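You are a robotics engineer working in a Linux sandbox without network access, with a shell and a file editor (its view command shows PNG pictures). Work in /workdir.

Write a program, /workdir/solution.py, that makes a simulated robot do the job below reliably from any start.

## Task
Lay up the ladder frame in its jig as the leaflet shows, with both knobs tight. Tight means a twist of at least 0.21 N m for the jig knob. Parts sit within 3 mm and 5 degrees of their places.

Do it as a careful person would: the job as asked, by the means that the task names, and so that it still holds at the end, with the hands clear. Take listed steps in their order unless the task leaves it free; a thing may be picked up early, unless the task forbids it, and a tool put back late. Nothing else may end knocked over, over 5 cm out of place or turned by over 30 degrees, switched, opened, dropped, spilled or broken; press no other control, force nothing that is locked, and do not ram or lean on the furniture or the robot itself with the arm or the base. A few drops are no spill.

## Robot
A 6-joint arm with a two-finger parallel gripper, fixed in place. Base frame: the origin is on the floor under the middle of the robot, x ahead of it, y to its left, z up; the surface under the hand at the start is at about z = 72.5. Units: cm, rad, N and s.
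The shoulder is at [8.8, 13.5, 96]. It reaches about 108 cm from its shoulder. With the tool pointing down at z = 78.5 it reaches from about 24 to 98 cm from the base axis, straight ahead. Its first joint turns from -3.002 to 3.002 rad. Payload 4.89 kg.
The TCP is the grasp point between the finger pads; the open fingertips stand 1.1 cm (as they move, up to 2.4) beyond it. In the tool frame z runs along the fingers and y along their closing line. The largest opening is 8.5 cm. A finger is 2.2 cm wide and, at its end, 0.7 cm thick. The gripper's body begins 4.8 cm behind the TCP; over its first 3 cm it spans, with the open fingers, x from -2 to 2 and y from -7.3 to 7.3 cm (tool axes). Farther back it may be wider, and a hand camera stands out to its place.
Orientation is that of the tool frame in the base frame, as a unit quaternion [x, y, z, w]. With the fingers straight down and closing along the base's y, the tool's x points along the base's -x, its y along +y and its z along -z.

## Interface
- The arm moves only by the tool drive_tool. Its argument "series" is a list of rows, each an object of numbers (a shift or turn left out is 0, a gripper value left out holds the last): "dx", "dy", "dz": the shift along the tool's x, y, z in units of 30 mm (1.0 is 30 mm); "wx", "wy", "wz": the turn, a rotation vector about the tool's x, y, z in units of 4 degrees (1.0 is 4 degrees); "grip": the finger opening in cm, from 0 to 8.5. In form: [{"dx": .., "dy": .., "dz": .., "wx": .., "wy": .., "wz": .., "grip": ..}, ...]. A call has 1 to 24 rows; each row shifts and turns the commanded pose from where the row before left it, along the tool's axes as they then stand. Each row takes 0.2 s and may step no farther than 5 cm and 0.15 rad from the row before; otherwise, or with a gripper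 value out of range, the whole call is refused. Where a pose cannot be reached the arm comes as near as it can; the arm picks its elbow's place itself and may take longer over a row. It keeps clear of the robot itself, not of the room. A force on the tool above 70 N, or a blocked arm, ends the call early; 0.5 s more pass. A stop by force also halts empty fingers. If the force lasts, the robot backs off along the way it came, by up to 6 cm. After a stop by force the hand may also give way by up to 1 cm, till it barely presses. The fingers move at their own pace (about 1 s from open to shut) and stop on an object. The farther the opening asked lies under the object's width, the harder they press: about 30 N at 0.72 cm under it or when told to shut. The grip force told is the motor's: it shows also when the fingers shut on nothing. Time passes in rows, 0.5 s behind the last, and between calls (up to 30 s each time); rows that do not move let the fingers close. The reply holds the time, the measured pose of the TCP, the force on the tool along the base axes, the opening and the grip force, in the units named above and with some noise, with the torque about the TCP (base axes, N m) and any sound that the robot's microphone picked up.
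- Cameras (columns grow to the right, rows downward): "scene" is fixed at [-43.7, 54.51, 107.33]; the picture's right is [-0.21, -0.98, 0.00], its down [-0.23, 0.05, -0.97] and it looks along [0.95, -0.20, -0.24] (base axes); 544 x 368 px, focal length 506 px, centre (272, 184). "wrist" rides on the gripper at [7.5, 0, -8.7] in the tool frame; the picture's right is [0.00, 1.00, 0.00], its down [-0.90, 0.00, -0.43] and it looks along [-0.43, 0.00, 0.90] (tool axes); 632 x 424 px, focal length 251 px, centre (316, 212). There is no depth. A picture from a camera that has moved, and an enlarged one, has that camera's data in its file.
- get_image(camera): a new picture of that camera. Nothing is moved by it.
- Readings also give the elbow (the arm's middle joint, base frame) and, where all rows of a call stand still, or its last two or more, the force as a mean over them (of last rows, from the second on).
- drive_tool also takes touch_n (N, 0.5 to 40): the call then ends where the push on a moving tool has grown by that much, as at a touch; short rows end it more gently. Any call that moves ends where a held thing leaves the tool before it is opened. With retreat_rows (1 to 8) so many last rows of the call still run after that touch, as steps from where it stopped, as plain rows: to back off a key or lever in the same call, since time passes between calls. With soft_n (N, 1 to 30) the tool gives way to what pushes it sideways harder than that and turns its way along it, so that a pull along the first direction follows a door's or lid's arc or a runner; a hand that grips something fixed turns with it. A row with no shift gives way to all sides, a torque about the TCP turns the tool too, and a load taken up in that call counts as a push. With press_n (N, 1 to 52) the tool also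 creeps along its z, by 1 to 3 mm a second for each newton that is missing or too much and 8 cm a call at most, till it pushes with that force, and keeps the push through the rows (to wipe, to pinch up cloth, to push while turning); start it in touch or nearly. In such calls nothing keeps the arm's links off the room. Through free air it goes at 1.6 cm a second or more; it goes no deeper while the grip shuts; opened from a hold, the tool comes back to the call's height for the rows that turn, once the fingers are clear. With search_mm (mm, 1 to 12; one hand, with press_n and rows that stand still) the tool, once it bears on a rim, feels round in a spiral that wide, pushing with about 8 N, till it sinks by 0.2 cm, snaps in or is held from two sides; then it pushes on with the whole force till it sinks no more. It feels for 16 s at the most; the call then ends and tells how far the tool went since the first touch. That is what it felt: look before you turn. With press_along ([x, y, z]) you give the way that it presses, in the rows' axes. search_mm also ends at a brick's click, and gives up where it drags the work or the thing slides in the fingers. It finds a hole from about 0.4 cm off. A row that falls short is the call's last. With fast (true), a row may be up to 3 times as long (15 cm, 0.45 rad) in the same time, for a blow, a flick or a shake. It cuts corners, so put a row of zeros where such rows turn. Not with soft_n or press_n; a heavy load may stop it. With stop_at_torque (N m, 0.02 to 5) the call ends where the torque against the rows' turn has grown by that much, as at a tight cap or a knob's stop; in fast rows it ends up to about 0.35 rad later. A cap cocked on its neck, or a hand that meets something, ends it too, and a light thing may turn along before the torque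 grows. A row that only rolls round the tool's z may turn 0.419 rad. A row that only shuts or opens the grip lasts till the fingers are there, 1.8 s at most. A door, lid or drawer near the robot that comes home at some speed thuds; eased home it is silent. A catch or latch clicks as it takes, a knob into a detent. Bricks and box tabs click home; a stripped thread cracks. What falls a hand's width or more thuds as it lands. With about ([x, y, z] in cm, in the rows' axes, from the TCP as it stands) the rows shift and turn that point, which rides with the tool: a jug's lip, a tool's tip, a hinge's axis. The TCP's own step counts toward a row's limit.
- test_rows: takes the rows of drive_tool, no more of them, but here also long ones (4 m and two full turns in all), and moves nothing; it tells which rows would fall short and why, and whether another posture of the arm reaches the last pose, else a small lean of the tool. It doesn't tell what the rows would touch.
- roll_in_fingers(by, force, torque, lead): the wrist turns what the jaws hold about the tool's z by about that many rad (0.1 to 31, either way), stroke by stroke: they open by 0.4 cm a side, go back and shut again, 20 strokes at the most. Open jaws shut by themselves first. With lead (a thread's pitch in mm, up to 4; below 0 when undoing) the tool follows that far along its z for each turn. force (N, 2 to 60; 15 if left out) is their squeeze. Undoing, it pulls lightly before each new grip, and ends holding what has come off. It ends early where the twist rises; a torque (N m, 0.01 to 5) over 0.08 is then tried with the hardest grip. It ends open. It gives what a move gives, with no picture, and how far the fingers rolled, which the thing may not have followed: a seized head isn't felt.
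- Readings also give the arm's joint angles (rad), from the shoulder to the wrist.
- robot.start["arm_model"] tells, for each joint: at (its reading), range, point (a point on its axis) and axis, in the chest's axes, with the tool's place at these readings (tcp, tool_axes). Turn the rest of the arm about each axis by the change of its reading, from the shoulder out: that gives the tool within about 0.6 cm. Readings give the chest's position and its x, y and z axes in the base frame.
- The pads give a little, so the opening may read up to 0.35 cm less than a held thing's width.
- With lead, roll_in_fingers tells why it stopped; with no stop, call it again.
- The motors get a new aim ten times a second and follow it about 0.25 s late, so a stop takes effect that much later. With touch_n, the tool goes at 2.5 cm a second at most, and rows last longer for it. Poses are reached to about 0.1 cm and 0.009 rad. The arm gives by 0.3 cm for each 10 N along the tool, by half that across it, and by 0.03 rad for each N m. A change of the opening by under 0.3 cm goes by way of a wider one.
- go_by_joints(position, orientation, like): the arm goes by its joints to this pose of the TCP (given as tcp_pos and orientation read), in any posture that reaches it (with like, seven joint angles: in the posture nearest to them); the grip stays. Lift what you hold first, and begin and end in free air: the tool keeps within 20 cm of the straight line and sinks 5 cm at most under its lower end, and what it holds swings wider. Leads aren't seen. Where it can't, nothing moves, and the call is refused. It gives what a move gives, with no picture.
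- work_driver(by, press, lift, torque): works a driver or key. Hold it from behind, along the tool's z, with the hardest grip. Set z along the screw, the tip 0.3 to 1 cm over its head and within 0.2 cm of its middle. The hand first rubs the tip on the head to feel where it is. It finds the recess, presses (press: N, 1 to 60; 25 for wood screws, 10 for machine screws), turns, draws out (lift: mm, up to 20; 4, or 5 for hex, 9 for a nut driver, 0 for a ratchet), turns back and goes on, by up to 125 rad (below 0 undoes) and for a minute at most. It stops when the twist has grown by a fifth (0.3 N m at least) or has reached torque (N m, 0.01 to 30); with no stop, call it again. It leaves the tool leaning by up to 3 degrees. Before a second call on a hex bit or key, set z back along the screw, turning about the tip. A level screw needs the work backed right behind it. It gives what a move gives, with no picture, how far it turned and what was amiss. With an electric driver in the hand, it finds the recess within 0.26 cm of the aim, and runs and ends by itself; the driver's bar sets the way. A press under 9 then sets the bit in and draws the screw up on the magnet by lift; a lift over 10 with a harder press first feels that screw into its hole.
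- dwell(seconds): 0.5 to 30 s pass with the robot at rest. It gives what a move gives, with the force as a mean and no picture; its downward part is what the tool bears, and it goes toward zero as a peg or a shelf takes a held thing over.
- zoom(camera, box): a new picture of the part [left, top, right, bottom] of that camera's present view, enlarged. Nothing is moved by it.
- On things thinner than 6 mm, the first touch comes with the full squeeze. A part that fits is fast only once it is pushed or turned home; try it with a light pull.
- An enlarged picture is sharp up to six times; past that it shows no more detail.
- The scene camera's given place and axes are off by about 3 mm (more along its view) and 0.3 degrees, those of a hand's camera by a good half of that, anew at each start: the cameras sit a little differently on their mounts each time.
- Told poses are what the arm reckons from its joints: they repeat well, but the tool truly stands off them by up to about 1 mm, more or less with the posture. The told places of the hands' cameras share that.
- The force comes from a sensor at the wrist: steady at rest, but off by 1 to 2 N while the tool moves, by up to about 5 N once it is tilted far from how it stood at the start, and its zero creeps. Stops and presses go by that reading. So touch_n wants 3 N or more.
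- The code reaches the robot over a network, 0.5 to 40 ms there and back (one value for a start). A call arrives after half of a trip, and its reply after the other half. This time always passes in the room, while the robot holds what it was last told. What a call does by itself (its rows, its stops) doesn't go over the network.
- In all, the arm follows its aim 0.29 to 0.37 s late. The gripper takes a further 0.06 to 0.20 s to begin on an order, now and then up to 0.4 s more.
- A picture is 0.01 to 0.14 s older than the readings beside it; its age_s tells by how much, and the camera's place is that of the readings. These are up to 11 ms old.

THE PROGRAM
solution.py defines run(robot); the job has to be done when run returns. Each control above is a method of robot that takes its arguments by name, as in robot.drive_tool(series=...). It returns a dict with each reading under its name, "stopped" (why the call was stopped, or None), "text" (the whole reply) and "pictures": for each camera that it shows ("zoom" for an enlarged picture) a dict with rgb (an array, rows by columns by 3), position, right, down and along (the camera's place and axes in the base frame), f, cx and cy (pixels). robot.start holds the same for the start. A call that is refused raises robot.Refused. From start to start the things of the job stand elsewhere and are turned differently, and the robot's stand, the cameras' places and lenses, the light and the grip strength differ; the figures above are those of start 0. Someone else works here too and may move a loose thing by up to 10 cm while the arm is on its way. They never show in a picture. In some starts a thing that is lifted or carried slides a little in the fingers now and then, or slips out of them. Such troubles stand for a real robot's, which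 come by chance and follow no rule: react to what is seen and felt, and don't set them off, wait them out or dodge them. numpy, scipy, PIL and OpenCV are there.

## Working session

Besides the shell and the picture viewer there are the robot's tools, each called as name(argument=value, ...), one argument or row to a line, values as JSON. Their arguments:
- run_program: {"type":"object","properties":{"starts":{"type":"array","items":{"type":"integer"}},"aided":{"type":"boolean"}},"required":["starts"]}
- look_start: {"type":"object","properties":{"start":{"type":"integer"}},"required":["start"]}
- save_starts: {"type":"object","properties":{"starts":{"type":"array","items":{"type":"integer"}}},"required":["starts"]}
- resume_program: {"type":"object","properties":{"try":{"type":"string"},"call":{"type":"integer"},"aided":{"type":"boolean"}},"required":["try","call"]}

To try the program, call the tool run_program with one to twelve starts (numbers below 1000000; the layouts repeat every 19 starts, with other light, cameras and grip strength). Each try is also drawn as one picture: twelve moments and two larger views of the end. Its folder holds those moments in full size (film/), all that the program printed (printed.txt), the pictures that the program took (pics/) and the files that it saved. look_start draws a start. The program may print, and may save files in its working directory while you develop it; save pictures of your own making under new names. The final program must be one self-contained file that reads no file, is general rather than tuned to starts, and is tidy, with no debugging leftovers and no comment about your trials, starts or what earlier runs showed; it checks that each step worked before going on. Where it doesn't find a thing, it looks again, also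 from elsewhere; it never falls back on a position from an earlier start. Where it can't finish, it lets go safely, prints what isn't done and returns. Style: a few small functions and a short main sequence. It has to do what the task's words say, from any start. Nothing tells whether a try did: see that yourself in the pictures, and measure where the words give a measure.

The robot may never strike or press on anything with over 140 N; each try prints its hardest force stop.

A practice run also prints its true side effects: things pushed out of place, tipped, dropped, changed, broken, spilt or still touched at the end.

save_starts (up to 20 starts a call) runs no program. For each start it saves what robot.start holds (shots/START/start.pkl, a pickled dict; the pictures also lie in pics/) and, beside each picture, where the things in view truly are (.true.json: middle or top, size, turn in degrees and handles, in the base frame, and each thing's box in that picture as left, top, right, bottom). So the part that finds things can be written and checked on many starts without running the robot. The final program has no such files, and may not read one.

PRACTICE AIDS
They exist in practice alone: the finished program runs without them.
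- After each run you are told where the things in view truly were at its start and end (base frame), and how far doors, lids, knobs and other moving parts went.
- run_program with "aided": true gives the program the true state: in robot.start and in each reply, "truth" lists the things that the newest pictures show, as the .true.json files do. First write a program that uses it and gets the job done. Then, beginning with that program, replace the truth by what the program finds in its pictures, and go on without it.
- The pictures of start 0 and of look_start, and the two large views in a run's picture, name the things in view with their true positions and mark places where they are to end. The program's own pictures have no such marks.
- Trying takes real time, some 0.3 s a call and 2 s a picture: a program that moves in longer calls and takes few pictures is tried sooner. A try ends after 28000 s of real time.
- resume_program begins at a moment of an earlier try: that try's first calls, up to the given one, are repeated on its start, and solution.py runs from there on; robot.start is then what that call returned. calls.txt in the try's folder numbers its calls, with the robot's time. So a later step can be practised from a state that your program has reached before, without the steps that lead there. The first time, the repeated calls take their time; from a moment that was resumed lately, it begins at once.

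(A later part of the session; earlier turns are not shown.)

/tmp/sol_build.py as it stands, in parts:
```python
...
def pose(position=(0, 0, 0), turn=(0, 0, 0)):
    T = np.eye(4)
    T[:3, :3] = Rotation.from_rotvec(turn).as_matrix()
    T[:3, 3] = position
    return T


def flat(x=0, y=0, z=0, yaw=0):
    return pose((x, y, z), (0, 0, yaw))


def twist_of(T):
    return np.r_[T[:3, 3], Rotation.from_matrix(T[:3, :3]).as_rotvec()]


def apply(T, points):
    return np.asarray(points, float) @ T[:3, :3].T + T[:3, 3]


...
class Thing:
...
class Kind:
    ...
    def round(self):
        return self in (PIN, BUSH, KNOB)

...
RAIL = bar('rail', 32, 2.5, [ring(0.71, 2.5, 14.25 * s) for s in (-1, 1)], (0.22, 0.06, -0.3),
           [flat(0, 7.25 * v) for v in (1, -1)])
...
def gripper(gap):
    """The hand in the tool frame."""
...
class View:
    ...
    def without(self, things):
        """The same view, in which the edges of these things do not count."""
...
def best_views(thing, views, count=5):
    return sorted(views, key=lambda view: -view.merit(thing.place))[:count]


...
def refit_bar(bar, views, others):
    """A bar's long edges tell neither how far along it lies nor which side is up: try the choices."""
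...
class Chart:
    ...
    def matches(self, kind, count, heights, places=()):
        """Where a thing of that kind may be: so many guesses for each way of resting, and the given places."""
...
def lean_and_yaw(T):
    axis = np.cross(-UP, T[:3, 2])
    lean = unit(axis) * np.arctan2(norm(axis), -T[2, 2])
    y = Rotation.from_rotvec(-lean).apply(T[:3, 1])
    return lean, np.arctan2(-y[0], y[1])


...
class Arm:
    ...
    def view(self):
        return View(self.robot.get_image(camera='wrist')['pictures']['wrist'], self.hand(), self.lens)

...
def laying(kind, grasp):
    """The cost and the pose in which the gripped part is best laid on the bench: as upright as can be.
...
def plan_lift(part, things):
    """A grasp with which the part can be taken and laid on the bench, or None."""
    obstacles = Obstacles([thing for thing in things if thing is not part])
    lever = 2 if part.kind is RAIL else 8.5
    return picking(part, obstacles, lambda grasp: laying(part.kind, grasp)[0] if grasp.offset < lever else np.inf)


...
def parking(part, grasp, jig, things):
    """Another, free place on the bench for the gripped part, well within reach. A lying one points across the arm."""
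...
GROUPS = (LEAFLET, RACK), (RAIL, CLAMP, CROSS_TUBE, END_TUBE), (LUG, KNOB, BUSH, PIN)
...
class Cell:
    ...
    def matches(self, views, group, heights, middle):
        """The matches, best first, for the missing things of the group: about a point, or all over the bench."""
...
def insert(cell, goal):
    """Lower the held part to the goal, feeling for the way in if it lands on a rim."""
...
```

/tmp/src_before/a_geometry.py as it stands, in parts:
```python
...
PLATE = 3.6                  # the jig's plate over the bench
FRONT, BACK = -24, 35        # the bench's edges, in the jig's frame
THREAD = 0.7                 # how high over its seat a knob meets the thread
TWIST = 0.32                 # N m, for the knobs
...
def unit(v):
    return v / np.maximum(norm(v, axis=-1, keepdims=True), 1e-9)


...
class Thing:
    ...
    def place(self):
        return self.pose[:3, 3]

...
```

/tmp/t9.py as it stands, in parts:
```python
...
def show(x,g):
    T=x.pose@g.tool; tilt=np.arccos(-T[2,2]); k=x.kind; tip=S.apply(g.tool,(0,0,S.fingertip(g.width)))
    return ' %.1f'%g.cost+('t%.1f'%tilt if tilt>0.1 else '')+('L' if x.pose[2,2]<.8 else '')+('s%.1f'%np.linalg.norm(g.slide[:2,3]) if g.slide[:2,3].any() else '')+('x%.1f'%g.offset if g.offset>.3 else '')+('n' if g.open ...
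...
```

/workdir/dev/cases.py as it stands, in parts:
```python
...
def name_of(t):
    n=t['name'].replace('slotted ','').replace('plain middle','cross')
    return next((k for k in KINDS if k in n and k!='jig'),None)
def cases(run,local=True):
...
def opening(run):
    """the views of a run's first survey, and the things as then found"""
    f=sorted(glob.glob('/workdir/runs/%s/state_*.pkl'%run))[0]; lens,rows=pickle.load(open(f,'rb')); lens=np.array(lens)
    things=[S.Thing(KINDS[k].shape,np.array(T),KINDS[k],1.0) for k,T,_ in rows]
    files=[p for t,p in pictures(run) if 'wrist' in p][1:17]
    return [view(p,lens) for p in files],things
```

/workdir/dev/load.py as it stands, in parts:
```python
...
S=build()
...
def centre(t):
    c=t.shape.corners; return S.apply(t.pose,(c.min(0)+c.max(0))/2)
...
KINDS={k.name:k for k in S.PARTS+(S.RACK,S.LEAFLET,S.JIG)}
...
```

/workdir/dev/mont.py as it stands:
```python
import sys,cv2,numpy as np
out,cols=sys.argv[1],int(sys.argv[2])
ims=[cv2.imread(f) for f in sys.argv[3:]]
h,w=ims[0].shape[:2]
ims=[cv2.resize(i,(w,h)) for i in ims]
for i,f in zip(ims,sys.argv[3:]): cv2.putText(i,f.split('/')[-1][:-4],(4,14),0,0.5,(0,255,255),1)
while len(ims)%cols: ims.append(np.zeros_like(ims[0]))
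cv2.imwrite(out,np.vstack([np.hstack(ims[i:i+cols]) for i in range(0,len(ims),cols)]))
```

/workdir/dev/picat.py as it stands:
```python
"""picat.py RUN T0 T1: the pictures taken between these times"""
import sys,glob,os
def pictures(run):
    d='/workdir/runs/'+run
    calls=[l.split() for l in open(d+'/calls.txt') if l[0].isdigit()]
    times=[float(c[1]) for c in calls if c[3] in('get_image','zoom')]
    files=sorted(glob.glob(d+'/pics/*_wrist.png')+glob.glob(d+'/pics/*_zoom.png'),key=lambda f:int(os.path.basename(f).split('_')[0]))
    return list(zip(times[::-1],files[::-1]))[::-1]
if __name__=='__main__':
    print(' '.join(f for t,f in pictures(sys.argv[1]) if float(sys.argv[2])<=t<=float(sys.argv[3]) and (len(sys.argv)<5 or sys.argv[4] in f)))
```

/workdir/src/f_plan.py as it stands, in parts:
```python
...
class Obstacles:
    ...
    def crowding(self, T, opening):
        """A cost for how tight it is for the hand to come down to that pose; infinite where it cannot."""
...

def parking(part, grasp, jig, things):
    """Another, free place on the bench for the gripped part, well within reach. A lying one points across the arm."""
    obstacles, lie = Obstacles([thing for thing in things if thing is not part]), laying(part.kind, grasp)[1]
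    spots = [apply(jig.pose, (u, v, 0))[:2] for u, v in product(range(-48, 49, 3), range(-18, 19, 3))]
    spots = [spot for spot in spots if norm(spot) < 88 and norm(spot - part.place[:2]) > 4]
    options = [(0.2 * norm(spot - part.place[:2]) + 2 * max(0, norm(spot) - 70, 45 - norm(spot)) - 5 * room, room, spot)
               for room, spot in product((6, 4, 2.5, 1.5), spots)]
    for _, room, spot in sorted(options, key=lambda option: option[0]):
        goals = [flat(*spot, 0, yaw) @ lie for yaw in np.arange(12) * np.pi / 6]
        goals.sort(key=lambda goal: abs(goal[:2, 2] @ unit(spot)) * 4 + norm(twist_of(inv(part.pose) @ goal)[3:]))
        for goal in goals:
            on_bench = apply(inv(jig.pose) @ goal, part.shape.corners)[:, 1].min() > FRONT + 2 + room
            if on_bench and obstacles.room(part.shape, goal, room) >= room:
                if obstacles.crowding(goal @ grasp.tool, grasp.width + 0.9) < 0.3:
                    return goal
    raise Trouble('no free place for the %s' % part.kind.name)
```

run_program(
  starts=[9,17,18],
  aided=true,
)

```text
start 9: the program ran to its end; ended at 1566 s after 712 calls; force stops 0; side effects: none; picture: runs/024_start9/film.png
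truly, at the start (base frame, cm): jig pin middle [54.5, 11.4, 75.2], turned 76.0 degrees; flanged bush middle [54.0, 21.9, 73.4], turned -171.0 degrees; jig pin middle [50.3, 14.8, 75.2], turned -66.0 degrees; flanged bush middle [79.3, 0.4, 74.3], turned -14.0 degrees; jig pin middle [62.5, 19.7, 75.2], turned -159.0 degrees; flanged bush middle [62.5, 5.3, 74.3], turned -66.0 degrees; jig pin middle [67.2, 0.6, 75.2], turned -112.0 degrees; flanged bush middle [77.7, 40.9, 74.3], turned -124.0 degrees; side rail middle [59.7, 60.5, 73.7], turned -45.0 degrees; slotted end tube middle [12.3, 61.5, 73.7], turned -1.0 degrees; lifting lug middle [78.1, 24.4, 76.2], turned -45.0 degrees; bridge clamp middle [23.7, 46.9, 73.1], turned -51.0 degrees; side rail middle [34.7, 66.1, 73.7], turned 41.0 degrees; slotted end tube middle [40.2, 82.6, 73.7], turned -127.0 degrees; lifting lug middle [81.3, 27.6, 76.2], turned -45.0 degrees; bridge clamp middle [50.3, 20.6, 73.1], turned -45.0 degrees
truly, at the end (base frame, cm): jig pin middle [69.5, 39.5, 77.0], turned 108.0 degrees; flanged bush middle [70.1, 35.7, 78.1], turned 112.0 degrees; jig pin middle [53.7, 55.4, 77.0], turned 79.0 degrees; flanged bush middle [59.8, 25.3, 78.1], turned 14.0 degrees; jig pin middle [40.1, 41.8, 77.0], turned -99.0 degrees; flanged bush middle [50.0, 55.9, 78.1], turned -51.0 degrees; jig pin middle [55.9, 26.0, 77.0], turned -83.0 degrees; flanged bush middle [39.6, 45.6, 78.1], turned -80.0 degrees; side rail middle [49.6, 35.4, 77.3], turned 135.0 degrees; slotted end tube middle [65.3, 30.2, 77.3], turned 45.0 degrees; lifting lug middle [44.4, 51.1, 79.3], turned 46.0 degrees; bridge clamp middle [49.6, 45.9, 79.2], turned -135.0 degrees; side rail middle [60.0, 45.8, 77.3],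 turned -45.0 degrees; slotted end tube middle [44.4, 51.1, 77.3], turned -135.0 degrees; lifting lug middle [65.3, 30.2, 79.3], turned 45.0 degrees; bridge clamp middle [60.1, 35.5, 79.2], turned -135.0 degrees
Trying again: dropped on purpose.
Trying again: dropped on purpose.
Trying again: dropped on purpose.
Trying again: dropped on purpose.
Trying again: dropped on purpose.
Trying again: dropped on purpose.
Trying again: the rail is not where it was.
The frame is laid up and clamped.
sim time 1566.0

start 17: the program ran to its end; ended at 892 s after 399 calls; force stops 0; side effects: jig rail0 is still touched; picture: runs/024_start17/film.png
truly, at the start (base frame, cm): jig pin middle [78.1, 29.0, 75.2], turned -85.0 degrees; flanged bush middle [95.5, 37.0, 74.3], turned 91.0 degrees; jig pin middle [86.0, -3.1, 75.2], turned 132.0 degrees; flanged bush middle [83.1, 29.9, 75.0], turned -104.0 degrees; jig pin middle [98.0, 17.1, 75.2], turned -139.0 degrees; flanged bush middle [97.8, 28.6, 74.3], turned -75.0 degrees; jig pin middle [52.0, 22.6, 75.2], turned 71.0 degrees; flanged bush middle [96.1, 22.5, 74.3], turned -60.0 degrees; side rail middle [39.1, 50.6, 73.7], turned 45.0 degrees; slotted end tube middle [17.9, 58.4, 73.7], turned -122.0 degrees; lifting lug middle [81.7, 20.9, 76.2], turned -45.0 degrees; bridge clamp middle [39.6, 33.0, 73.1], turned -47.0 degrees; side rail middle [37.3, 62.9, 73.7], turned 40.0 degrees; slotted end tube middle [32.5, 76.1, 73.7], turned 27.0 degrees; lifting lug middle [84.9, 24.0, 76.2], turned -45.0 degrees; bridge clamp middle [53.6, 13.0, 73.1], turned 144.0 degrees
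truly, at the end (base frame, cm): jig pin middle [57.2, 51.8, 77.0], turned -48.0 degrees; flanged bush middle [95.5, 37.0, 74.3], turned 91.0 degrees; jig pin middle [59.5, 22.4, 77.0], turned 163.0 degrees; flanged bush middle [83.1, 30.0, 75.0], turned -104.0 degrees; jig pin middle [73.0, 36.0, 77.0], turned 48.0 degrees; flanged bush middle [97.8, 28.6, 74.3], turned -75.0 degrees; jig pin middle [43.7, 38.3, 77.0], turned -162.0 degrees; flanged bush middle [96.1, 22.5, 74.3], turned -60.0 degrees; side rail middle [54.0, 46.8, 95.4], turned -14.0 degrees; slotted end tube middle [17.9, 58.4, 73.7], turned -122.0 degrees; lifting lug middle [81.7, 20.9, 76.2], turned -45.0 degrees; bridge clamp middle [39.6, 33.0, 73.1], turned -47.0 degrees; side rail middle [39.5, 60.1, 73.7], turned 40.0 degrees; slotted end tube middle [32.5, 76.1, 73.7], turned 27.0 degrees; lifting lug middle [84.9, 24.0, 76.2], turned -45.0 degrees; bridge clamp middle [53.6, 13.0, 73.1], turned 144.0 degrees
Trying again: dropped on purpose.
Trying again: dropped on purpose.
Trying again: dropped on purpose.
Trying again: dropped on purpose.
Trying again: dropped on purpose.
Trying again: the part slipped out of the fingers.
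Trying again: no free place for the rail.
Trying again: no free place for the rail.
Trying again: no free place for the rail.
Trying again: no free place for the rail.
Trying again: no free place for the rail.
Trying again: no free place for the rail.
Trying again: no free place for the rail.
Trying again: no free place for the rail.
Trying again: no free place for the rail.
Trying again: no free place for the rail.
Trying again: no free place for the rail.
Trying again: no free place for the rail.
Trying again: no free place for the rail.
Trying again: no free place for the rail.
GAVE UP a rail could not be seated
Stopped: a rail could not be seated.
The hand could not get clear: no free place for the rail.
Not done: rail, rail, end tube, end tube, cross tube, bush, bush, bush, bush, lug, lug, clamp, clamp, knob, knob.
sim time 892.0

start 18: the program ran to its end; ended at 3784 s after 1978 calls; force stops 0; side effects: none; picture: runs/024_start18/film.png
truly, at the start (base frame, cm): jig pin middle [68.4, -0.3, 75.2], turned -168.0 degrees; flanged bush middle [103.8, 25.1, 74.3], turned -50.0 degrees; jig pin middle [56.3, 12.1, 76.4], turned -33.0 degrees; flanged bush middle [79.3, 20.4, 74.3], turned -21.0 degrees; jig pin middle [73.3, 15.1, 75.2], turned 145.0 degrees; flanged bush middle [80.3, -4.4, 74.3], turned 28.0 degrees; jig pin middle [79.1, 35.7, 75.2], turned 136.0 degrees; flanged bush middle [84.0, 1.7, 74.3], turned 97.0 degrees; side rail middle [42.1, 48.0, 73.7], turned 43.0 degrees; slotted end tube middle [25.7, 51.9, 73.7], turned 16.0 degrees; lifting lug middle [86.5, 16.7, 76.2], turned -48.0 degrees; bridge clamp middle [41.4, 29.3, 73.1], turned -55.0 degrees; side rail middle [43.9, 58.2, 73.7], turned 49.0 degrees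; slotted end tube middle [37.5, 70.7, 73.7], turned -151.0 degrees; lifting lug middle [89.9, 19.7, 76.2], turned -48.0 degrees; bridge clamp middle [55.7, 13.8, 73.1], turned 131.0 degrees
truly, at the end (base frame, cm): jig pin middle [63.0, 18.9, 77.0], turned -156.0 degrees; flanged bush middle [77.2, 28.7, 78.1], turned -113.0 degrees; jig pin middle [47.2, 34.7, 77.0], turned -94.0 degrees; flanged bush middle [46.6, 38.5, 78.1], turned 82.0 degrees; jig pin middle [84.4, 36.6, 75.2], turned 70.0 degrees; flanged bush middle [66.7, 18.3, 78.1], turned 44.0 degrees; jig pin middle [60.7, 48.3, 77.0], turned 124.0 degrees; flanged bush middle [57.0, 48.9, 78.1], turned 142.0 degrees; side rail middle [67.1, 38.8, 77.3], turned -45.0 degrees; slotted end tube middle [51.4, 44.0, 77.3], turned 45.0 degrees; lifting lug middle [51.4, 44.0, 79.3], turned 45.0 degrees; bridge clamp middle [56.7, 38.9, 79.2], turned 45.0 degrees; side rail middle [56.6, 28.4, 77.3], turned 135.0 degrees; slotted end tube middle [72.3, 23.1, 77.3], turned -135.0 degrees; lifting lug middle [72.3, 23.2, 79.3], turned 45.0 degrees; bridge clamp middle [67.2, 28.3, 79.2], turned -135.0 degrees
Trying again: dropped on purpose.
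Trying again: dropped on purpose.
Trying again: dropped on purpose.
Trying again: dropped on purpose.
Trying again: no part for the next seat can be taken.
Trying again: no part for the next seat can be taken.
Trying again: no part for the next seat can be taken.
Trying again: no part for the next seat can be taken.
Trying again: no part for the next seat can be taken.
Trying again: no part for the next seat can be taken.
Trying again: no part for the next seat can be taken.
Trying again: no part for the next seat can be taken.
Trying again: no part for the next seat can be taken.
Trying again: no part for the next seat can be taken.
Trying again: no part for the next seat can be taken.
Trying again: no part for the next seat can be taken.
Trying again: no part for the next seat can be taken.
Trying again: no part for the next seat can be taken.
Trying again: no part for the next seat can be taken.
GAVE UP a pin could not be seated
Trying again: dropped on purpose.
Trying again: the rail is not where it was.
Trying again: dropped on purpose.
Trying again: the part slipped out of the fingers.
The frame is laid up and clamped.
sim time 3784.0
```

```bash
cd /workdir; grep -n -A22 "DROPPED rail" runs/024_start17/log.txt | cut -c1-220 | head -50; echo; grep -n "DROPPED pin" runs/024_start18/log.txt | cut -c1-200; awk '/DROPPED pin/{n++} n==4' runs/024_start18/log.txt | head -24 | cut -c1-200
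```

```text
61: 358 DROPPED rail [-7.68  3.49  7.54 -0.    0.   -2.62]
62- 358 TROUBLE dropped on purpose 4.96 [58.55 43.82 87.52] 
63- 366 match rail 0.57 [-9.3   4.26  2.55  1.53  0.4   0.4 ]
64- 383   close 0.46 [-9.55  3.45  0.12 -0.02 -0.06  0.52] [ 0.06 -0.04  1.  ]
65- 383 match rail 0.46 [-30.51   1.3   -1.06   0.     0.     1.47]
66- 399   close 0 [-31.04   1.57  -1.61  -0.04  -0.03   1.47] [ 0.   -0.04  1.  ]
67- 399 match rail 0.33 [-7.52  2.49  3.7  -0.    0.    0.47]
68- 415   close 0.38 [-6.26  4.44  5.63  1.39  0.4   0.37] [-0.05  0.99  0.13]
69- 415 match rail 0.28 [20.96 -3.25 -1.18  1.21 -1.21 -1.21]
70- 434   close 0.25 [19.59 -3.46 -2.6  -0.05  0.05 -1.57] [ 0.   -0.07  1.  ]
71- 470 match rail 0.55 [-9.99  3.94  2.55  1.53  0.4   0.4 ]
72- 502   close 0.58 [-8.1   2.54  1.92 -1.44 -0.35  0.47] [-0.05 -0.99  0.11]
73- 502 match rail 0.49 [ -9.46 -22.9   -1.15   1.57   0.     0.  ]
74- 518   close 0 [-11.04 -25.98  -3.73  -1.71   0.02   0.03] [-0.03 -0.99 -0.14]
75- 518 match rail 0.46 [-10.66   1.7    4.95   1.53   0.4    0.4 ]
76- 534   close 0.47 [-10.31   1.96   6.64   1.56   0.43   0.41] [-0.    1.   -0.03]
77- 534 match rail 0.42 [-10.19   5.21   1.3   -0.    -0.     0.51]
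78- 550   close 0.44 [-11.1    6.59   2.76   0.9    0.26   0.47] [-0.02  0.8   0.6 ]
79- 550 match rail 0.29 [ -0.4  -10.82   3.75   1.57   0.02   0.02]
80- 567   close 0.28 [  1.15 -11.32   2.57   0.2    0.    -0.  ] [-0.    0.2   0.98]
81- 577 seen rail 0.88 [ 0.03 -0.01  0.   -0.   -0.   -0.  ] grasp 0.3 2.5 [-33.1    3.32   0.26   2.11  -2.32   0.  ]
82- 585 grip 2.48 24.9 [ 0.08 -0.01  0.04  0.   -0.   -0.  ] [-1.2, 0.9, 1.0] [-0.09, -0.13, 0.0]
83- 588 TROUBLE the part slipped out of the fingers 0.0 [38.22 61.89 88.43]  | stopped in row 8: the held thing left the tool; the commanded pose is now the measured one

5:  90 DROPPED pin [ -9.6  -10.23   3.2   -0.     0.     0.48]
18: 157 DROPPED pin [-9.51  9.87  3.2   0.    0.    0.  ]
33: 229 DROPPED pin [18.27 -6.3   4.63 -0.    0.    0.02]
48: 309 DROPPED pin [12.    8.45  3.99  0.04  0.12  1.  ]
 309 DROPPED pin [12.    8.45  3.99  0.04  0.12  1.  ]
 309 TROUBLE dropped on purpose 4.48 [75.02 32.07 82.06] 
 319 match pin 0.4 [ -1.28 -10.3    1.02   2.16   0.14  -2.16]
 332   close 0.35 [ -3.12 -10.4    0.83   0.01   1.57  -0.01] [-1. -0. -0.]
 332 match pin 0.33 [-8.16  8.28  1.81 -0.    0.   -0.  ]
 345   close 0.23 [-8.65  8.36  1.89 -0.    0.   -0.16] [-0.  0.  1.]
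 345 match pin 0.3 [ -1.29 -21.07  -1.77  -0.     0.    -0.01]
 357   close 0.19 [ -0.97 -20.89  -1.95   0.     0.     2.98] [0. 0. 1.]
 357 match pin 0.29 [ -8.99 -20.02  -1.77  -0.     0.     0.01]
 370   close 0.24 [ -8.79 -19.56  -1.27  -0.     0.    -0.13] [-0.  0.  1.]
 370 match pin 0.28 [40.78 -1.4  -0.1   2.21  0.02 -2.21]
 383   close 0.22 [41.3  -1.13 -0.34  2.11  0.21 -2.12] [-1.  0. -0.]
 417 match pin 0.34 [-11.15 -11.65   3.5   -2.22   0.01   2.22]
 441   close 0.25 [-13.16 -11.63   4.08  -0.07   1.57   0.07] [-1. -0. -0.]
 441 match pin 0.34 [  4.65 -11.91   1.    -0.01   1.57   0.01]
 455   close 0.28 [  4.79 -11.49   0.77   0.04   1.57  -0.04] [-1.  0.  0.]
 455 match pin 0.33 [-13.41   9.55   1.8   -0.    -0.    -0.01]
 467   close 0.26 [-13.55   9.74   2.07  -0.    -0.    -0.15] [0. 0. 1.]
 467 match pin 0.33 [  1.46 -11.71  -2.6   -2.2    0.05   2.2 ]
 481   close 0.4 [ -0.34 -11.81  -2.68  -0.08   1.57   0.08] [-1. -0. -0.]
 481 match pin 0.3 [  6.95 -11.23   3.5    0.     1.57  -0.  ]
 493   close 0.25 [  6.92 -11.29   3.5   -0.01   1.57   0.01] [-1.  0.  0.]
 493 TROUBLE no part for the next seat can be taken 8.47 [60.25 20.08 93.27] 
 504 match pin 0.31 [  2.33 -10.17   1.02  -2.13   0.19   2.13]
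```

View /workdir/runs/024_start17/film.png

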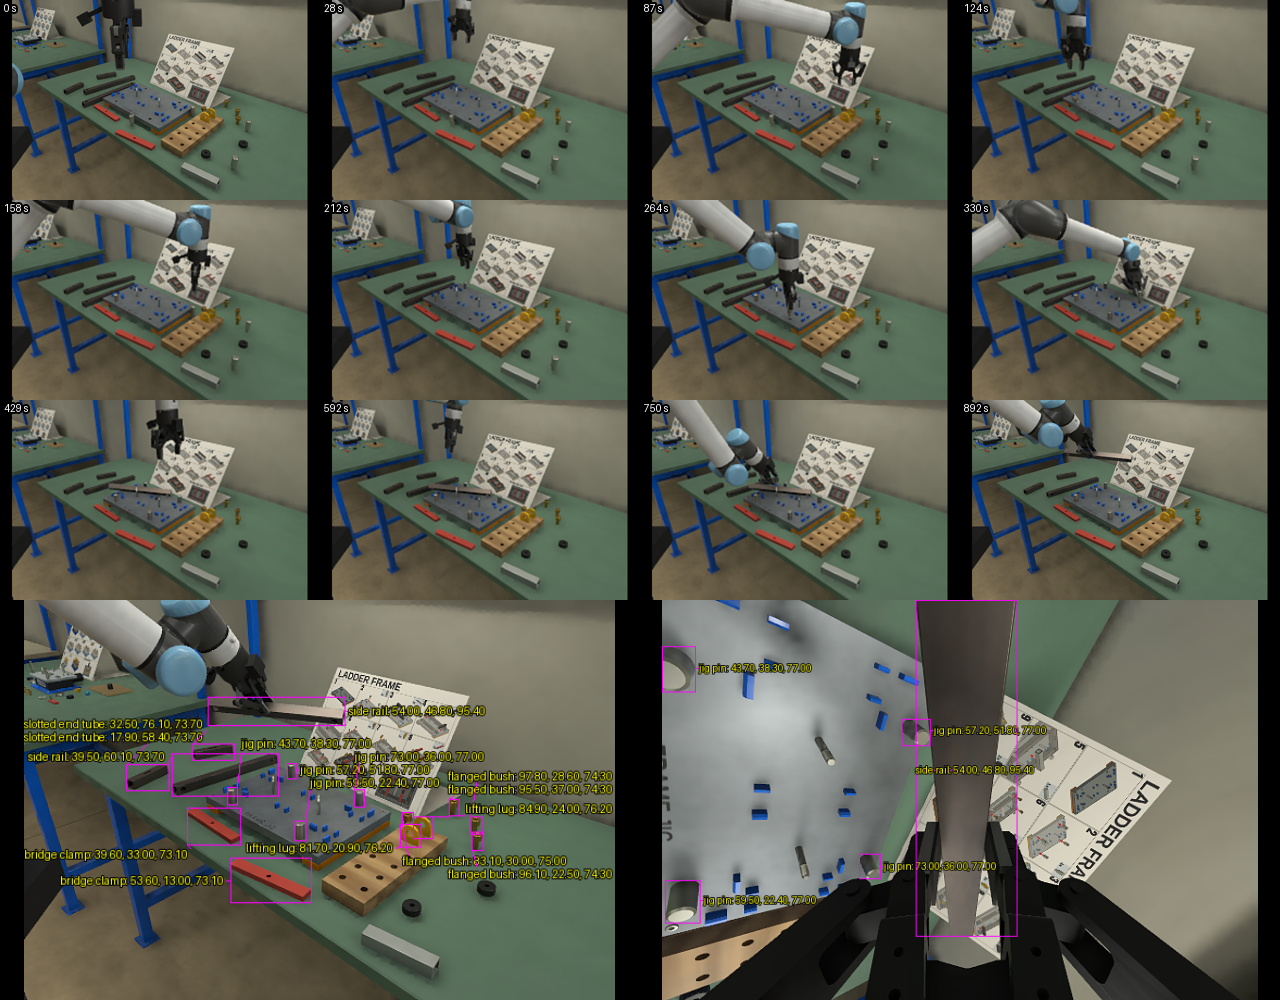

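```bash
cd /workdir; sed -n 83,125p runs/024_start17/log.txt | cut -c1-200; ls runs/024_start17/*.pkl | tr '\n' ' '; python dev/mont.py /tmp/m.png 3 $(python dev/picat.py 024_start17 366 384 zoom) $(python dev/picat.py 024_start18 310 319 wrist) 
```

```text
 588 TROUBLE the part slipped out of the fingers 0.0 [38.22 61.89 88.43]  | stopped in row 8: the held thing left the tool; the commanded pose is now the measured one
 596 match rail 0.86 [-30.75   3.01  -2.32   1.25   1.14   1.14]
 596   TRUTH [-0.04 -0.06 -0.  ] tilt 90 mine 90.0
 596 match rail 0.56 [-10.98   5.1    1.3   -0.     0.     0.52]
 611   close 0.45 [-10.79   5.58   1.3    0.19   0.05   0.51] [-0.    0.19  0.98]
 611 match rail 0.34 [-11.35   7.26   4.95   1.51   0.5    0.49]
 626   close 0.33 [-11.77   4.92   2.93  -0.15  -0.35   0.63] [ 0.28 -0.24  0.93]
 626 match rail 0.29 [-32.05   2.44  -3.56   0.     0.     1.48]
 640   close 0.15 [-32.2    0.7   -3.64  -0.     0.     1.48] [-0. -0.  1.]
 640 match rail 0.27 [-18.2    5.79   0.16   1.21  -1.21  -1.21]
 654   close 0.25 [-18.12   4.27   0.17   1.17  -1.2   -1.21] [0.02 1.   0.02]
 689 match rail 0.5 [-10.18   4.58   1.25   1.53   0.4    0.4 ]
 714   close 0.86 [-9.24  2.96  1.05 -0.93 -0.24  0.48] [-0.   -0.82  0.58]
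 714   TRUTH [-0.09 -0.05 -0.08] tilt 52 mine 54.61
 746 seen rail 0.81 [ 0.  0. -0.  0. -0.  0.] grasp 4.18 2.5 [-10.74   1.14   4.41  -0.59   2.79   0.99]
 754 grip 2.52 24.9 [-0.04  0.08 -0.02  0.    0.   -0.  ] [1.5, 1.3, 0.8] [-0.12, 0.18, 0.05]
 755 TROUBLE no free place for the rail 2.52 [51.57 45.51 81.69] 
 765 TROUBLE no free place for the rail 2.52 [51.48 45.59 82.8 ] 
 775 TROUBLE no free place for the rail 2.52 [51.52 45.43 83.98] 
 785 TROUBLE no free place for the rail 2.52 [51.5  45.57 85.23] 
 795 TROUBLE no free place for the rail 2.52 [51.45 45.53 86.4 ] 
 804 TROUBLE no free place for the rail 2.52 [51.5  45.54 87.55] 
 814 TROUBLE no free place for the rail 2.52 [51.45 45.52 88.7 ] 
 824 TROUBLE no free place for the rail 2.52 [51.44 45.51 89.91] 
 834 TROUBLE no free place for the rail 2.52 [51.41 45.51 91.09] 
 843 TROUBLE no free place for the rail 2.52 [51.5  45.52 92.3 ] 
 853 TROUBLE no free place for the rail 2.52 [51.45 45.52 93.46] 
 862 TROUBLE no free place for the rail 2.52 [51.43 45.48 94.61] 
 872 TROUBLE no free place for the rail 2.52 [51.42 45.49 95.84] 
 882 TROUBLE no free place for the rail 2.52 [51.38 45.52 97.  ] 
 882 GAVE UP a rail could not be seated
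runs/024_start17/search_0111.0.pkl runs/024_start17/search_0180.7.pkl runs/024_start17/search_0238.3.pkl runs/024_start17/search_0301.0.pkl runs/024_start17/search_0365.7.pkl runs/024_start17/search_0469.7.pkl runs/024_start17/search_0595.9.pkl runs/024_start17/search_0688.7.pkl runs/024_start17/state_0082.2.pkl runs/024_start17/state_0153.0.pkl runs/024_start17/state_0211.9.pkl runs/024_start17/state_0273.9.pkl runs/024_start17/state_0339.2.pkl 
```

View /tmp/m.png

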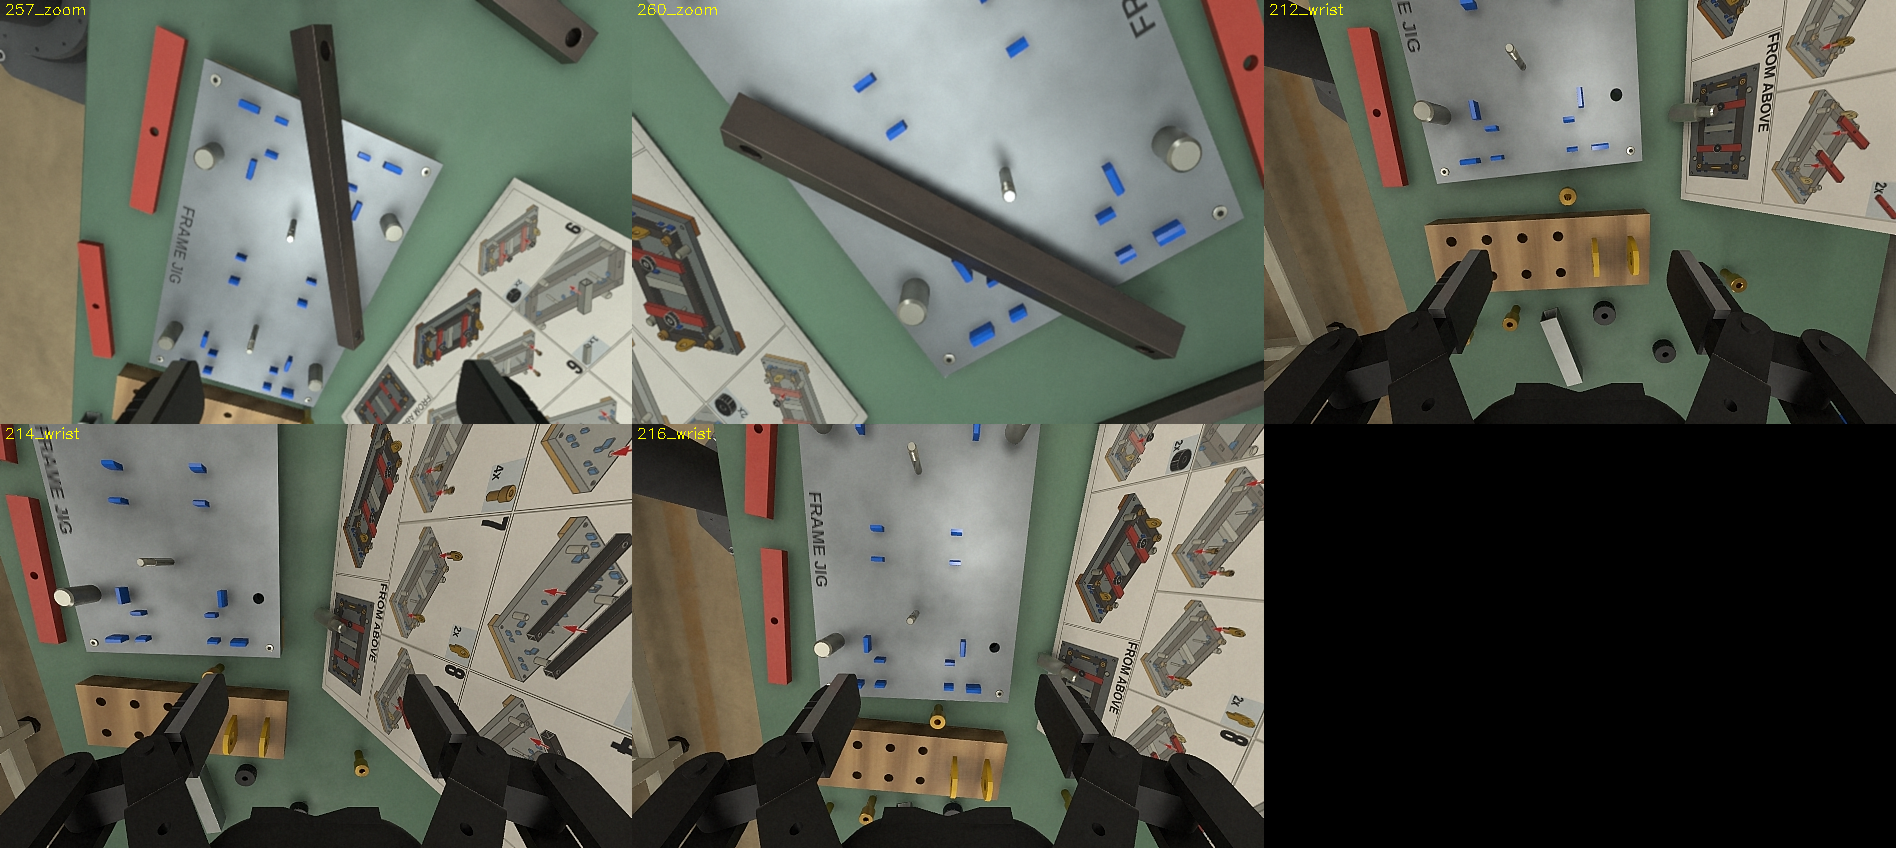

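```bash
cd /workdir; cat > /tmp/t55.py <<'E'
import sys,time; sys.path.insert(0,'/tmp'); sys.path.insert(0,'/workdir/dev')
from t42 import *
from t9 import show
from itertools import product
import matplotlib
E
python /tmp/t55.py 2>&1 | tail -1; cat > /tmp/t55.py <<'E'
import sys,time; sys.path.insert(0,'/tmp'); sys.path.insert(0,'/workdir/dev')
from t42 import *
from t9 import show
from itertools import product
inv=np.linalg.inv
def plan(things,extra=(),name='/tmp/m.png'):
    im=np.full((700,1300,3),255,np.uint8); J=inv(things[0].pose)
    px=lambda p:np.int32(np.c_[650+10*p[:,0],400-10*p[:,1]])
    for t,col in [(t,(0,0,0)) for t in things]+[(t,(0,0,255)) for t in extra]:
        for s in t.shape.solids: cv2.polylines(im,[cv2.convexHull(px(S.apply(J@t.pose,s)))],True,col,1)
    for v in S.FRONT,S.BACK: cv2.line(im,(0,400-10*v),(1300,400-10*v),(0,150,0))
    o=px(S.apply(J,[(0,0,0)]))[0]
    for r in 45,70,88: cv2.circle(im,tuple(o.tolist()),10*r,(255,150,0))
    cv2.imwrite(name,im)
if __name__=='__main__':
  c=list(cases('024_start17',False))[-1]; cell=c.cell; J=cell.jig.pose
  r=S.Thing(S.RAIL.shape,J@S.pose((-9.24,2.96,1.05),(-0.93,-0.24,0.48)),S.RAIL,1); cell.things.append(r)
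  g=S.plan_lift(r,cell.things); print(show(r,g)); cost,lie=S.laying(r.kind,g); print(cost,S.twist_of(lie),S.lean_and_yaw(lie@g.tool))
  t=time.time()
  try: goal=S.parking(r,g,cell.jig,cell.things); print(S.twist_of(inv(J)@goal))
  except S.Trouble as e: print(e); goal=r.pose
  print(time.time()-t)
  plan(cell.things,[S.Thing(S.gripper(3.4),goal@g.tool),S.Thing(r.shape,goal)])
E
python /tmp/t55.py
```

```text
ModuleNotFoundError: No module named 'matplotlib'
 4.2t0.7Lx1.8z1.2
1.2415926535897936 [ 0.     0.    73.521 -0.621  0.     0.   ] (array([ 0.916, -0.355,  0.   ]), np.float64(-0.15780604121475106))
no free place for the rail
9.00278925895691
```

View /tmp/m.png

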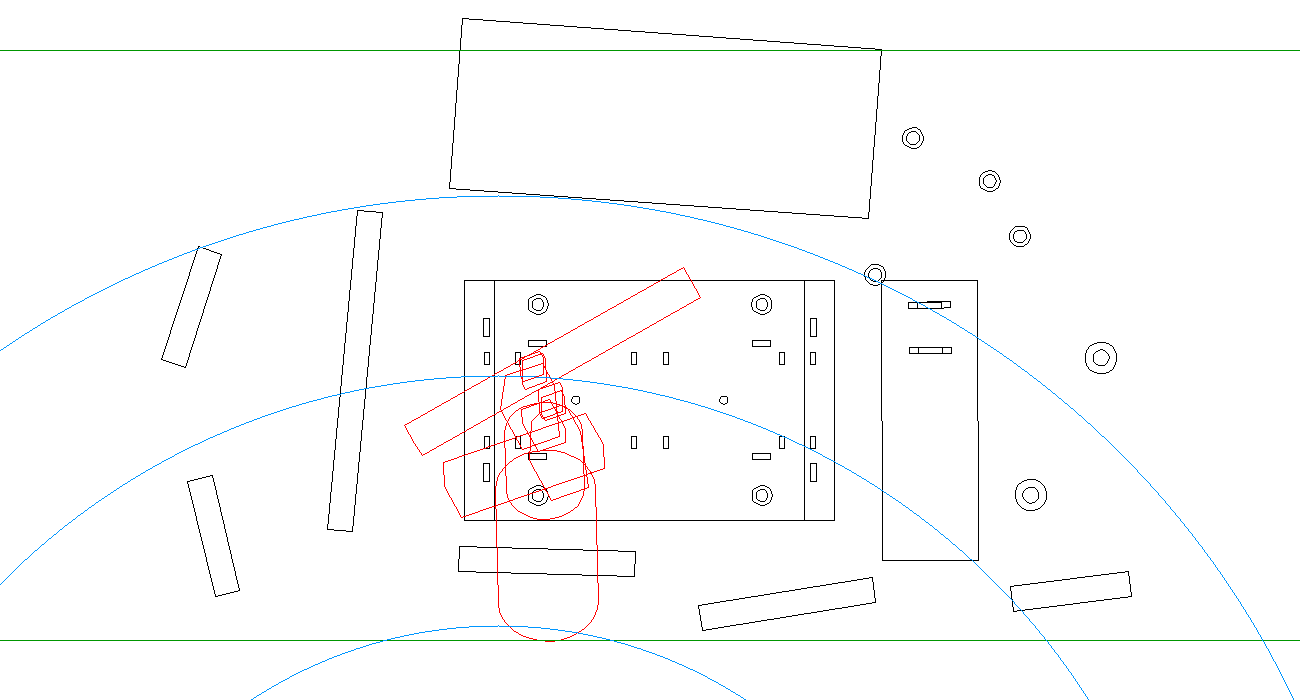

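```bash
cd /workdir; cat > /tmp/t56.py <<'E'
import sys,time; sys.path.insert(0,'/tmp'); sys.path.insert(0,'/workdir/dev')
from t42 import *
ims=[]
for run in '024_start17','024_start9','023_start110','023_start113':
    V,th=opening(run); J=th[0].pose
    frame=J@S.flat(-100,50,-S.PLATE)@np.diag([.2,-.2,1,1]); acc=0;W=0
    for v in V:
        local=(np.linalg.inv(v.camera)@frame)[:3,[0,1,3]]
        warp=np.array([[v.f,0,v.centre[0]],[0,v.f,v.centre[1]],[0,0,1]])@local
        im,w=[cv2.warpPerspective(l,warp,(900,440),flags=cv2.INTER_LINEAR|cv2.WARP_INVERSE_MAP) for l in (v.rgb[:,:,::-1].astype(np.float32),v.worth)]
        gx,gy=np.meshgrid(np.arange(900),np.arange(440)); w=w*(local[2,0]*gx+local[2,1]*gy+local[2,2]>0)
        acc=acc+im*w[...,None]**2; W=W+w**2
    im=np.uint8(acc/(W[...,None]+1e-9))
    for u in range(-90,80,10): cv2.putText(im,str(u),(int((u+100)*5)-10,430),0,.4,(0,255,255)); cv2.line(im,(int((u+100)*5),405),(int((u+100)*5),415),(0,255,255))
    ims.append(im)
cv2.imwrite('/tmp/m.png',np.vstack([np.hstack(ims[:2]),np.hstack(ims[2:])]))
E
python /tmp/t56.py
```

```text
(no output)
```

View /tmp/m.png

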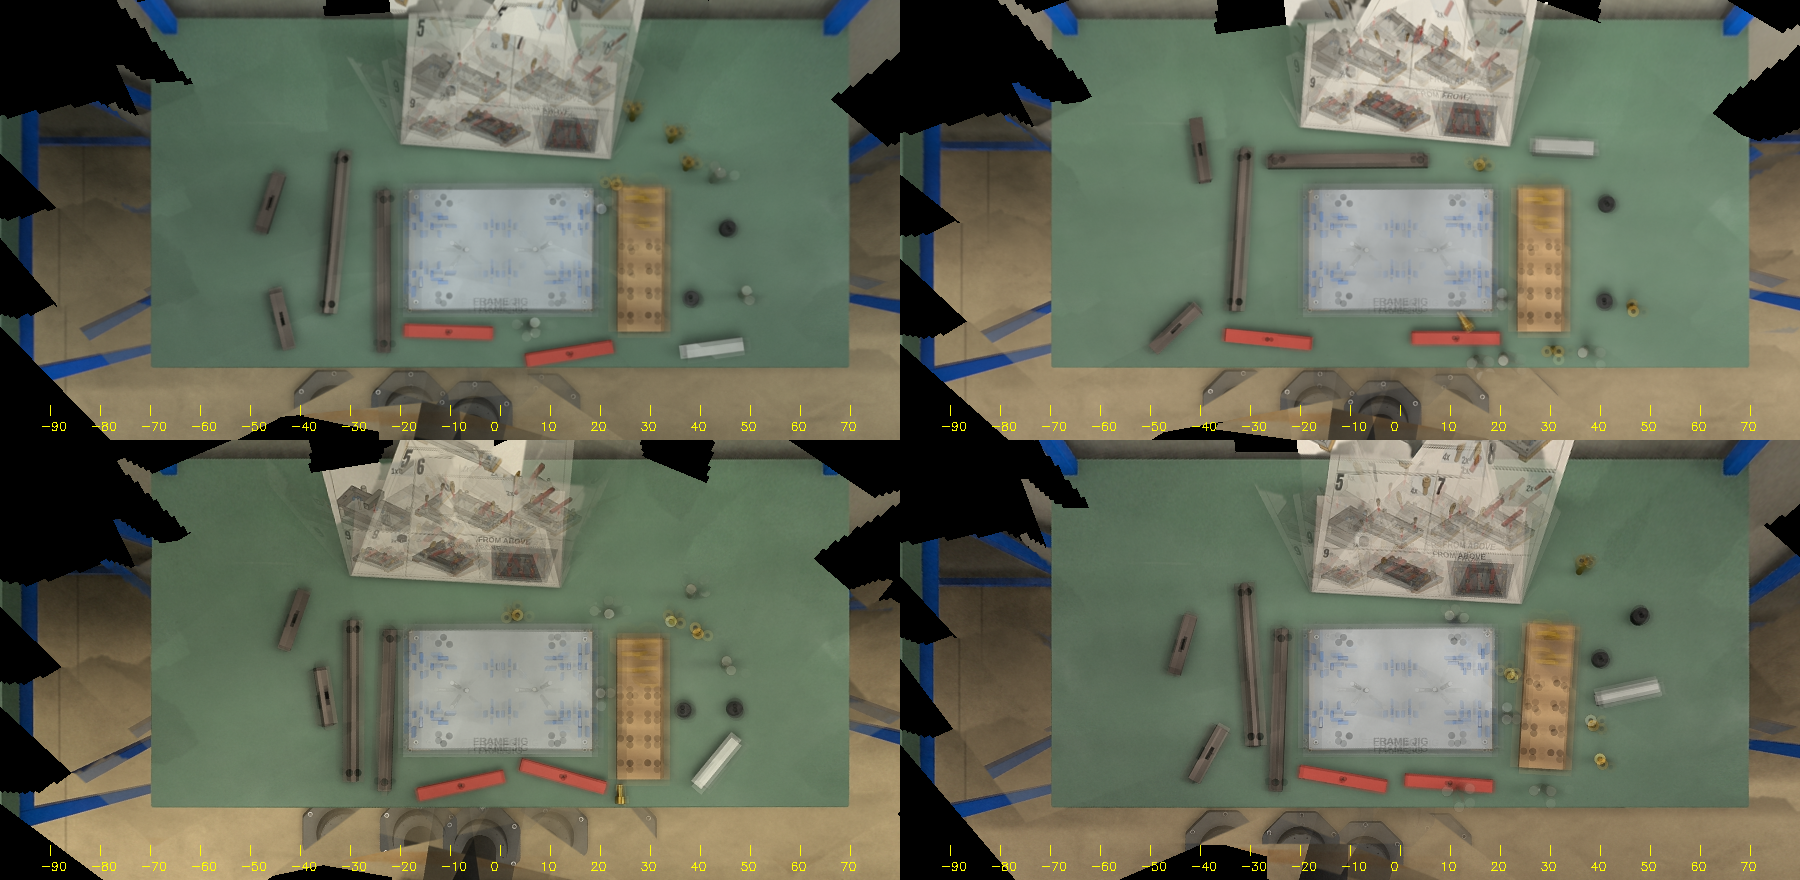

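```bash
cd /workdir; python - <<'E'
s=open('src/f_plan.py').read()
old=s[s.index('def parking'):]
new='''def parking(part, grasp, jig, things):
    """Another, free place on the bench for the gripped part, well within reach; failing that, its last one.
    A lying part points across the arm."""
    obstacles, lie = Obstacles([thing for thing in things if thing is not part]), laying(part.kind, grasp)[1]
    spots = [apply(jig.pose, (u, v, 0))[:2] for u, v in product(range(-60, 49, 3), range(-18, 28, 3))]
    spots = [spot for spot in spots if norm(spot) < 88 and norm(spot - part.place[:2]) > 4]
    options = [(0.2 * norm(spot - part.place[:2]) + 2 * max(0, norm(spot) - 70, 45 - norm(spot)) - 5 * room, room, spot)
               for room, spot in product((6, 4, 2.5, 1.5), spots)]
    for _, room, spot in sorted(options, key=lambda option: option[0]):
        goals = [flat(*spot, 0, yaw) @ lie for yaw in np.arange(12) * np.pi / 6]
        goals.sort(key=lambda goal: abs(goal[:2, 2] @ unit(spot)) * 4 + norm(twist_of(inv(part.pose) @ goal)[3:]))
        for goal in goals:
            inset = apply(inv(jig.pose) @ goal, part.shape.corners)[:, :2] - (LEFT, FRONT)
            if inset.min() > 2 + room and obstacles.room(part.shape, goal, room) >= room:
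                if obstacles.crowding(goal @ grasp.tool, grasp.width + 0.9) < 0.3:
                    return goal
    return part.pose
'''
open('src/f_plan.py','w').write(s.replace(old,new))
s=open('src/a_geometry.py').read()
s=s.replace("""FRONT, BACK = -24, 35        # the bench's edges, in the jig's frame
""","""LEFT, FRONT, BACK = -68, -24, 35     # the bounds of the bench's working area, in the jig's frame
""")
open('src/a_geometry.py','w').write(s)
E
python /tmp/t55.py; cat > /tmp/t57.py <<'E'
"""collect bar inspections with their truth"""
import sys,time; sys.path.insert(0,'/workdir/dev')
from cases import *
os.chdir('/tmp')
out=[]
for run in sys.argv[1:]:
    log=open('/workdir/runs/%s/log.txt'%run).read().split('\n')
    for c in cases(run):
        new=[n for n in c.new if name_of(n) in('rail','end tube','cross tube','clamp')]
        nxt=[l for i,l in enumerate(log[:-1]) if ' match ' in l and abs(float(l.split()[0])-c.t)<1 and 'close' in log[i+1]]
        if not new or not nxt: continue
        V=[view(f,c.lens) for f in c.files]; cell=c.cell
        ms=cell.matches(V,S.GROUPS[1],S.LEDGES,cell.spot)
        m=[x for x in ms if abs(x.score-float(nxt[0].split('[')[0].split()[-1]))<.015] or ms; m=m[0]
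        new.sort(key=lambda x:np.linalg.norm(centre(m)-x['centre']))
        out.append((run,c.t,m.kind.name,m.pose,m.score,new[0],[p for t,p in c.later[:4]]+[os.path.dirname(c.files[0])+'/'+v.name for v in S.best_views(m,V,2)],c.lens,[(t.kind.name,t.pose) for t in cell.things]))
        print(run,c.t,m.kind.name,round(m.score,2),(centre(m)-new[0]['centre']).round(1),new[0]['tilt'],flush=True)
pickle.dump(out,open('/tmp/bars.pkl','wb'))
E
python /tmp/t57.py 017_start1 017_start2 017_start3 017_start5 018_start1 018_start11 018_start2 019_start11 019_start14 021_start14 021_start15 021_start16 022_start16 024_start9 024_start17 024_start18
```

```text
 4.2t0.7Lx1.8z1.2
1.2415926535897936 [ 0.     0.    73.521 -0.621  0.     0.   ] (array([ 0.916, -0.355,  0.   ]), np.float64(-0.15780604121475106))
[-54.004  -3.003  -2.451  -0.434  -0.564   1.766]
5.031185865402222
018_start1 2259.3 rail 0.74 [ 0.2 -0.2 -0.1] 6
018_start1 2484.1 rail 0.73 [-0.3 -0.2  0.1] 10
018_start11 1114.8 rail 0.3 [-41.1  25.4   6.1] 90
018_start11 1198.2 rail 0.33 [-42.3  26.5   4.9] 90
018_start11 1282.3 rail 0.32 [-42.   25.5   6.1] 90
018_start11 1352.7 rail 0.27 [-42.9  26.3   6.1] 90
018_start11 1488.9 rail 0.39 [-42.1  26.2   3.6] 90
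018_start11 1582.2 rail 0.38 [-42.1  26.2   3.6] 90
018_start11 1664.2 rail 0.34 [-43.   26.4   6.1] 90
018_start11 1734.3 rail 0.4 [-42.1  26.2   3.6] 90
018_start11 1878.2 rail 0.29 [-42.6  26.9   6.1] 90
018_start2 1264.0 rail 0.43 [ 1.9 -0.6  1.3] 160
018_start2 1392.2 rail 0.75 [-0.2  0.   0.3] 90
021_start14 305.7 rail 0.55 [-0.3  0.2 -0.1] 116
021_start15 231.9 rail 0.74 [ 0.  -0.1 -0. ] 96
021_start16 258.5 rail 0.67 [ 2.2 -0.5 -0.6] 86
021_start16 342.8 rail 0.76 [ 0.7 -0.8 -0.8] 90
022_start16 688.2 end tube 0.71 [ 0.2  0.1 -0. ] 12
022_start16 756.4 end tube 0.59 [-0.2 -0.4  1. ] 16
022_start16 891.2 clamp 0.52 [0.8 0.5 2.9] 0
024_start17 365.7 rail 0.57 [ 0.2 -1.3  0.7] 52
024_start17 595.9 rail 0.86 [-0.  -0.1 -0. ] 90
```

```bash
cd /workdir; cat > /tmp/t58.py <<'E'
import sys,time; sys.path.insert(0,'/workdir/dev')
from cases import *
from itertools import product
from dataclasses import replace
os.chdir('/tmp')
rows=[r for r in pickle.load(open('/tmp/bars.pkl','rb')) if r[0]!='018_start11']
part=int(sys.argv[1])
for run,t,k,T,sc,truth,files,lens,things in rows[part::2]:
    things=[S.Thing(KINDS[n].shape,P,KINDS[n],1.0) for n,P in things]; m=S.Thing(KINDS[k].shape,T,KINDS[k],sc)
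    W=[view(p,lens).without(things) for p in files]
    t0=time.time(); b=S.refit_bar(m,W,things)
    print(run,t,k,'%.2f -> %.2f'%(sc,b.score),(centre(b)-truth['centre']).round(2),'tilt %.0f'%np.degrees(np.arccos(min(1,b.pose[2,2]))),truth['tilt'],'%.1fs'%(time.time()-t0),flush=True)
E
export OMP_NUM_THREADS=1 OPENBLAS_NUM_THREADS=1; (python /tmp/t58.py 0 > /tmp/a.txt & python /tmp/t58.py 1 > /tmp/b.txt; wait); sort /tmp/a.txt /tmp/b.txt
```

```text
018_start1 2259.3 rail 0.74 -> 0.86 [-0.06 -0.06 -0.05] tilt 7 6 5.8s
018_start1 2484.1 rail 0.73 -> 0.87 [-0.12 -0.05 -0.04] tilt 9 10 6.1s
018_start2 1264.0 rail 0.43 -> 0.89 [-0.08  0.08 -0.07] tilt 20 160 5.2s
018_start2 1392.2 rail 0.75 -> 0.91 [-0.02  0.06 -0.17] tilt 90 90 5.9s
021_start14 305.7 rail 0.55 -> 0.86 [-0.01 -0.01 -0.18] tilt 67 116 6.3s
021_start15 231.9 rail 0.74 -> 0.80 [-0.02  0.07  0.04] tilt 85 96 5.9s
021_start16 258.5 rail 0.67 -> 0.86 [-0.01 -0.1   0.03] tilt 87 86 5.4s
021_start16 342.8 rail 0.76 -> 0.84 [-0.   -0.05 -0.09] tilt 90 90 5.8s
022_start16 688.2 end tube 0.71 -> 0.81 [ 0.01 -0.13 -0.08] tilt 12 12 3.5s
022_start16 756.4 end tube 0.59 -> 0.87 [ 0.02 -0.07 -0.03] tilt 16 16 3.5s
022_start16 891.2 clamp 0.52 -> 0.94 [ 0.02 -0.18 -0.08] tilt 7 0 2.9s
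024_start17 365.7 rail 0.57 -> 0.46 [-0.29 -0.41 -0.48] tilt 4 52 5.5s
024_start17 595.9 rail 0.86 -> 0.90 [-0.01 -0.02 -0.03] tilt 91 90 4.0s
```

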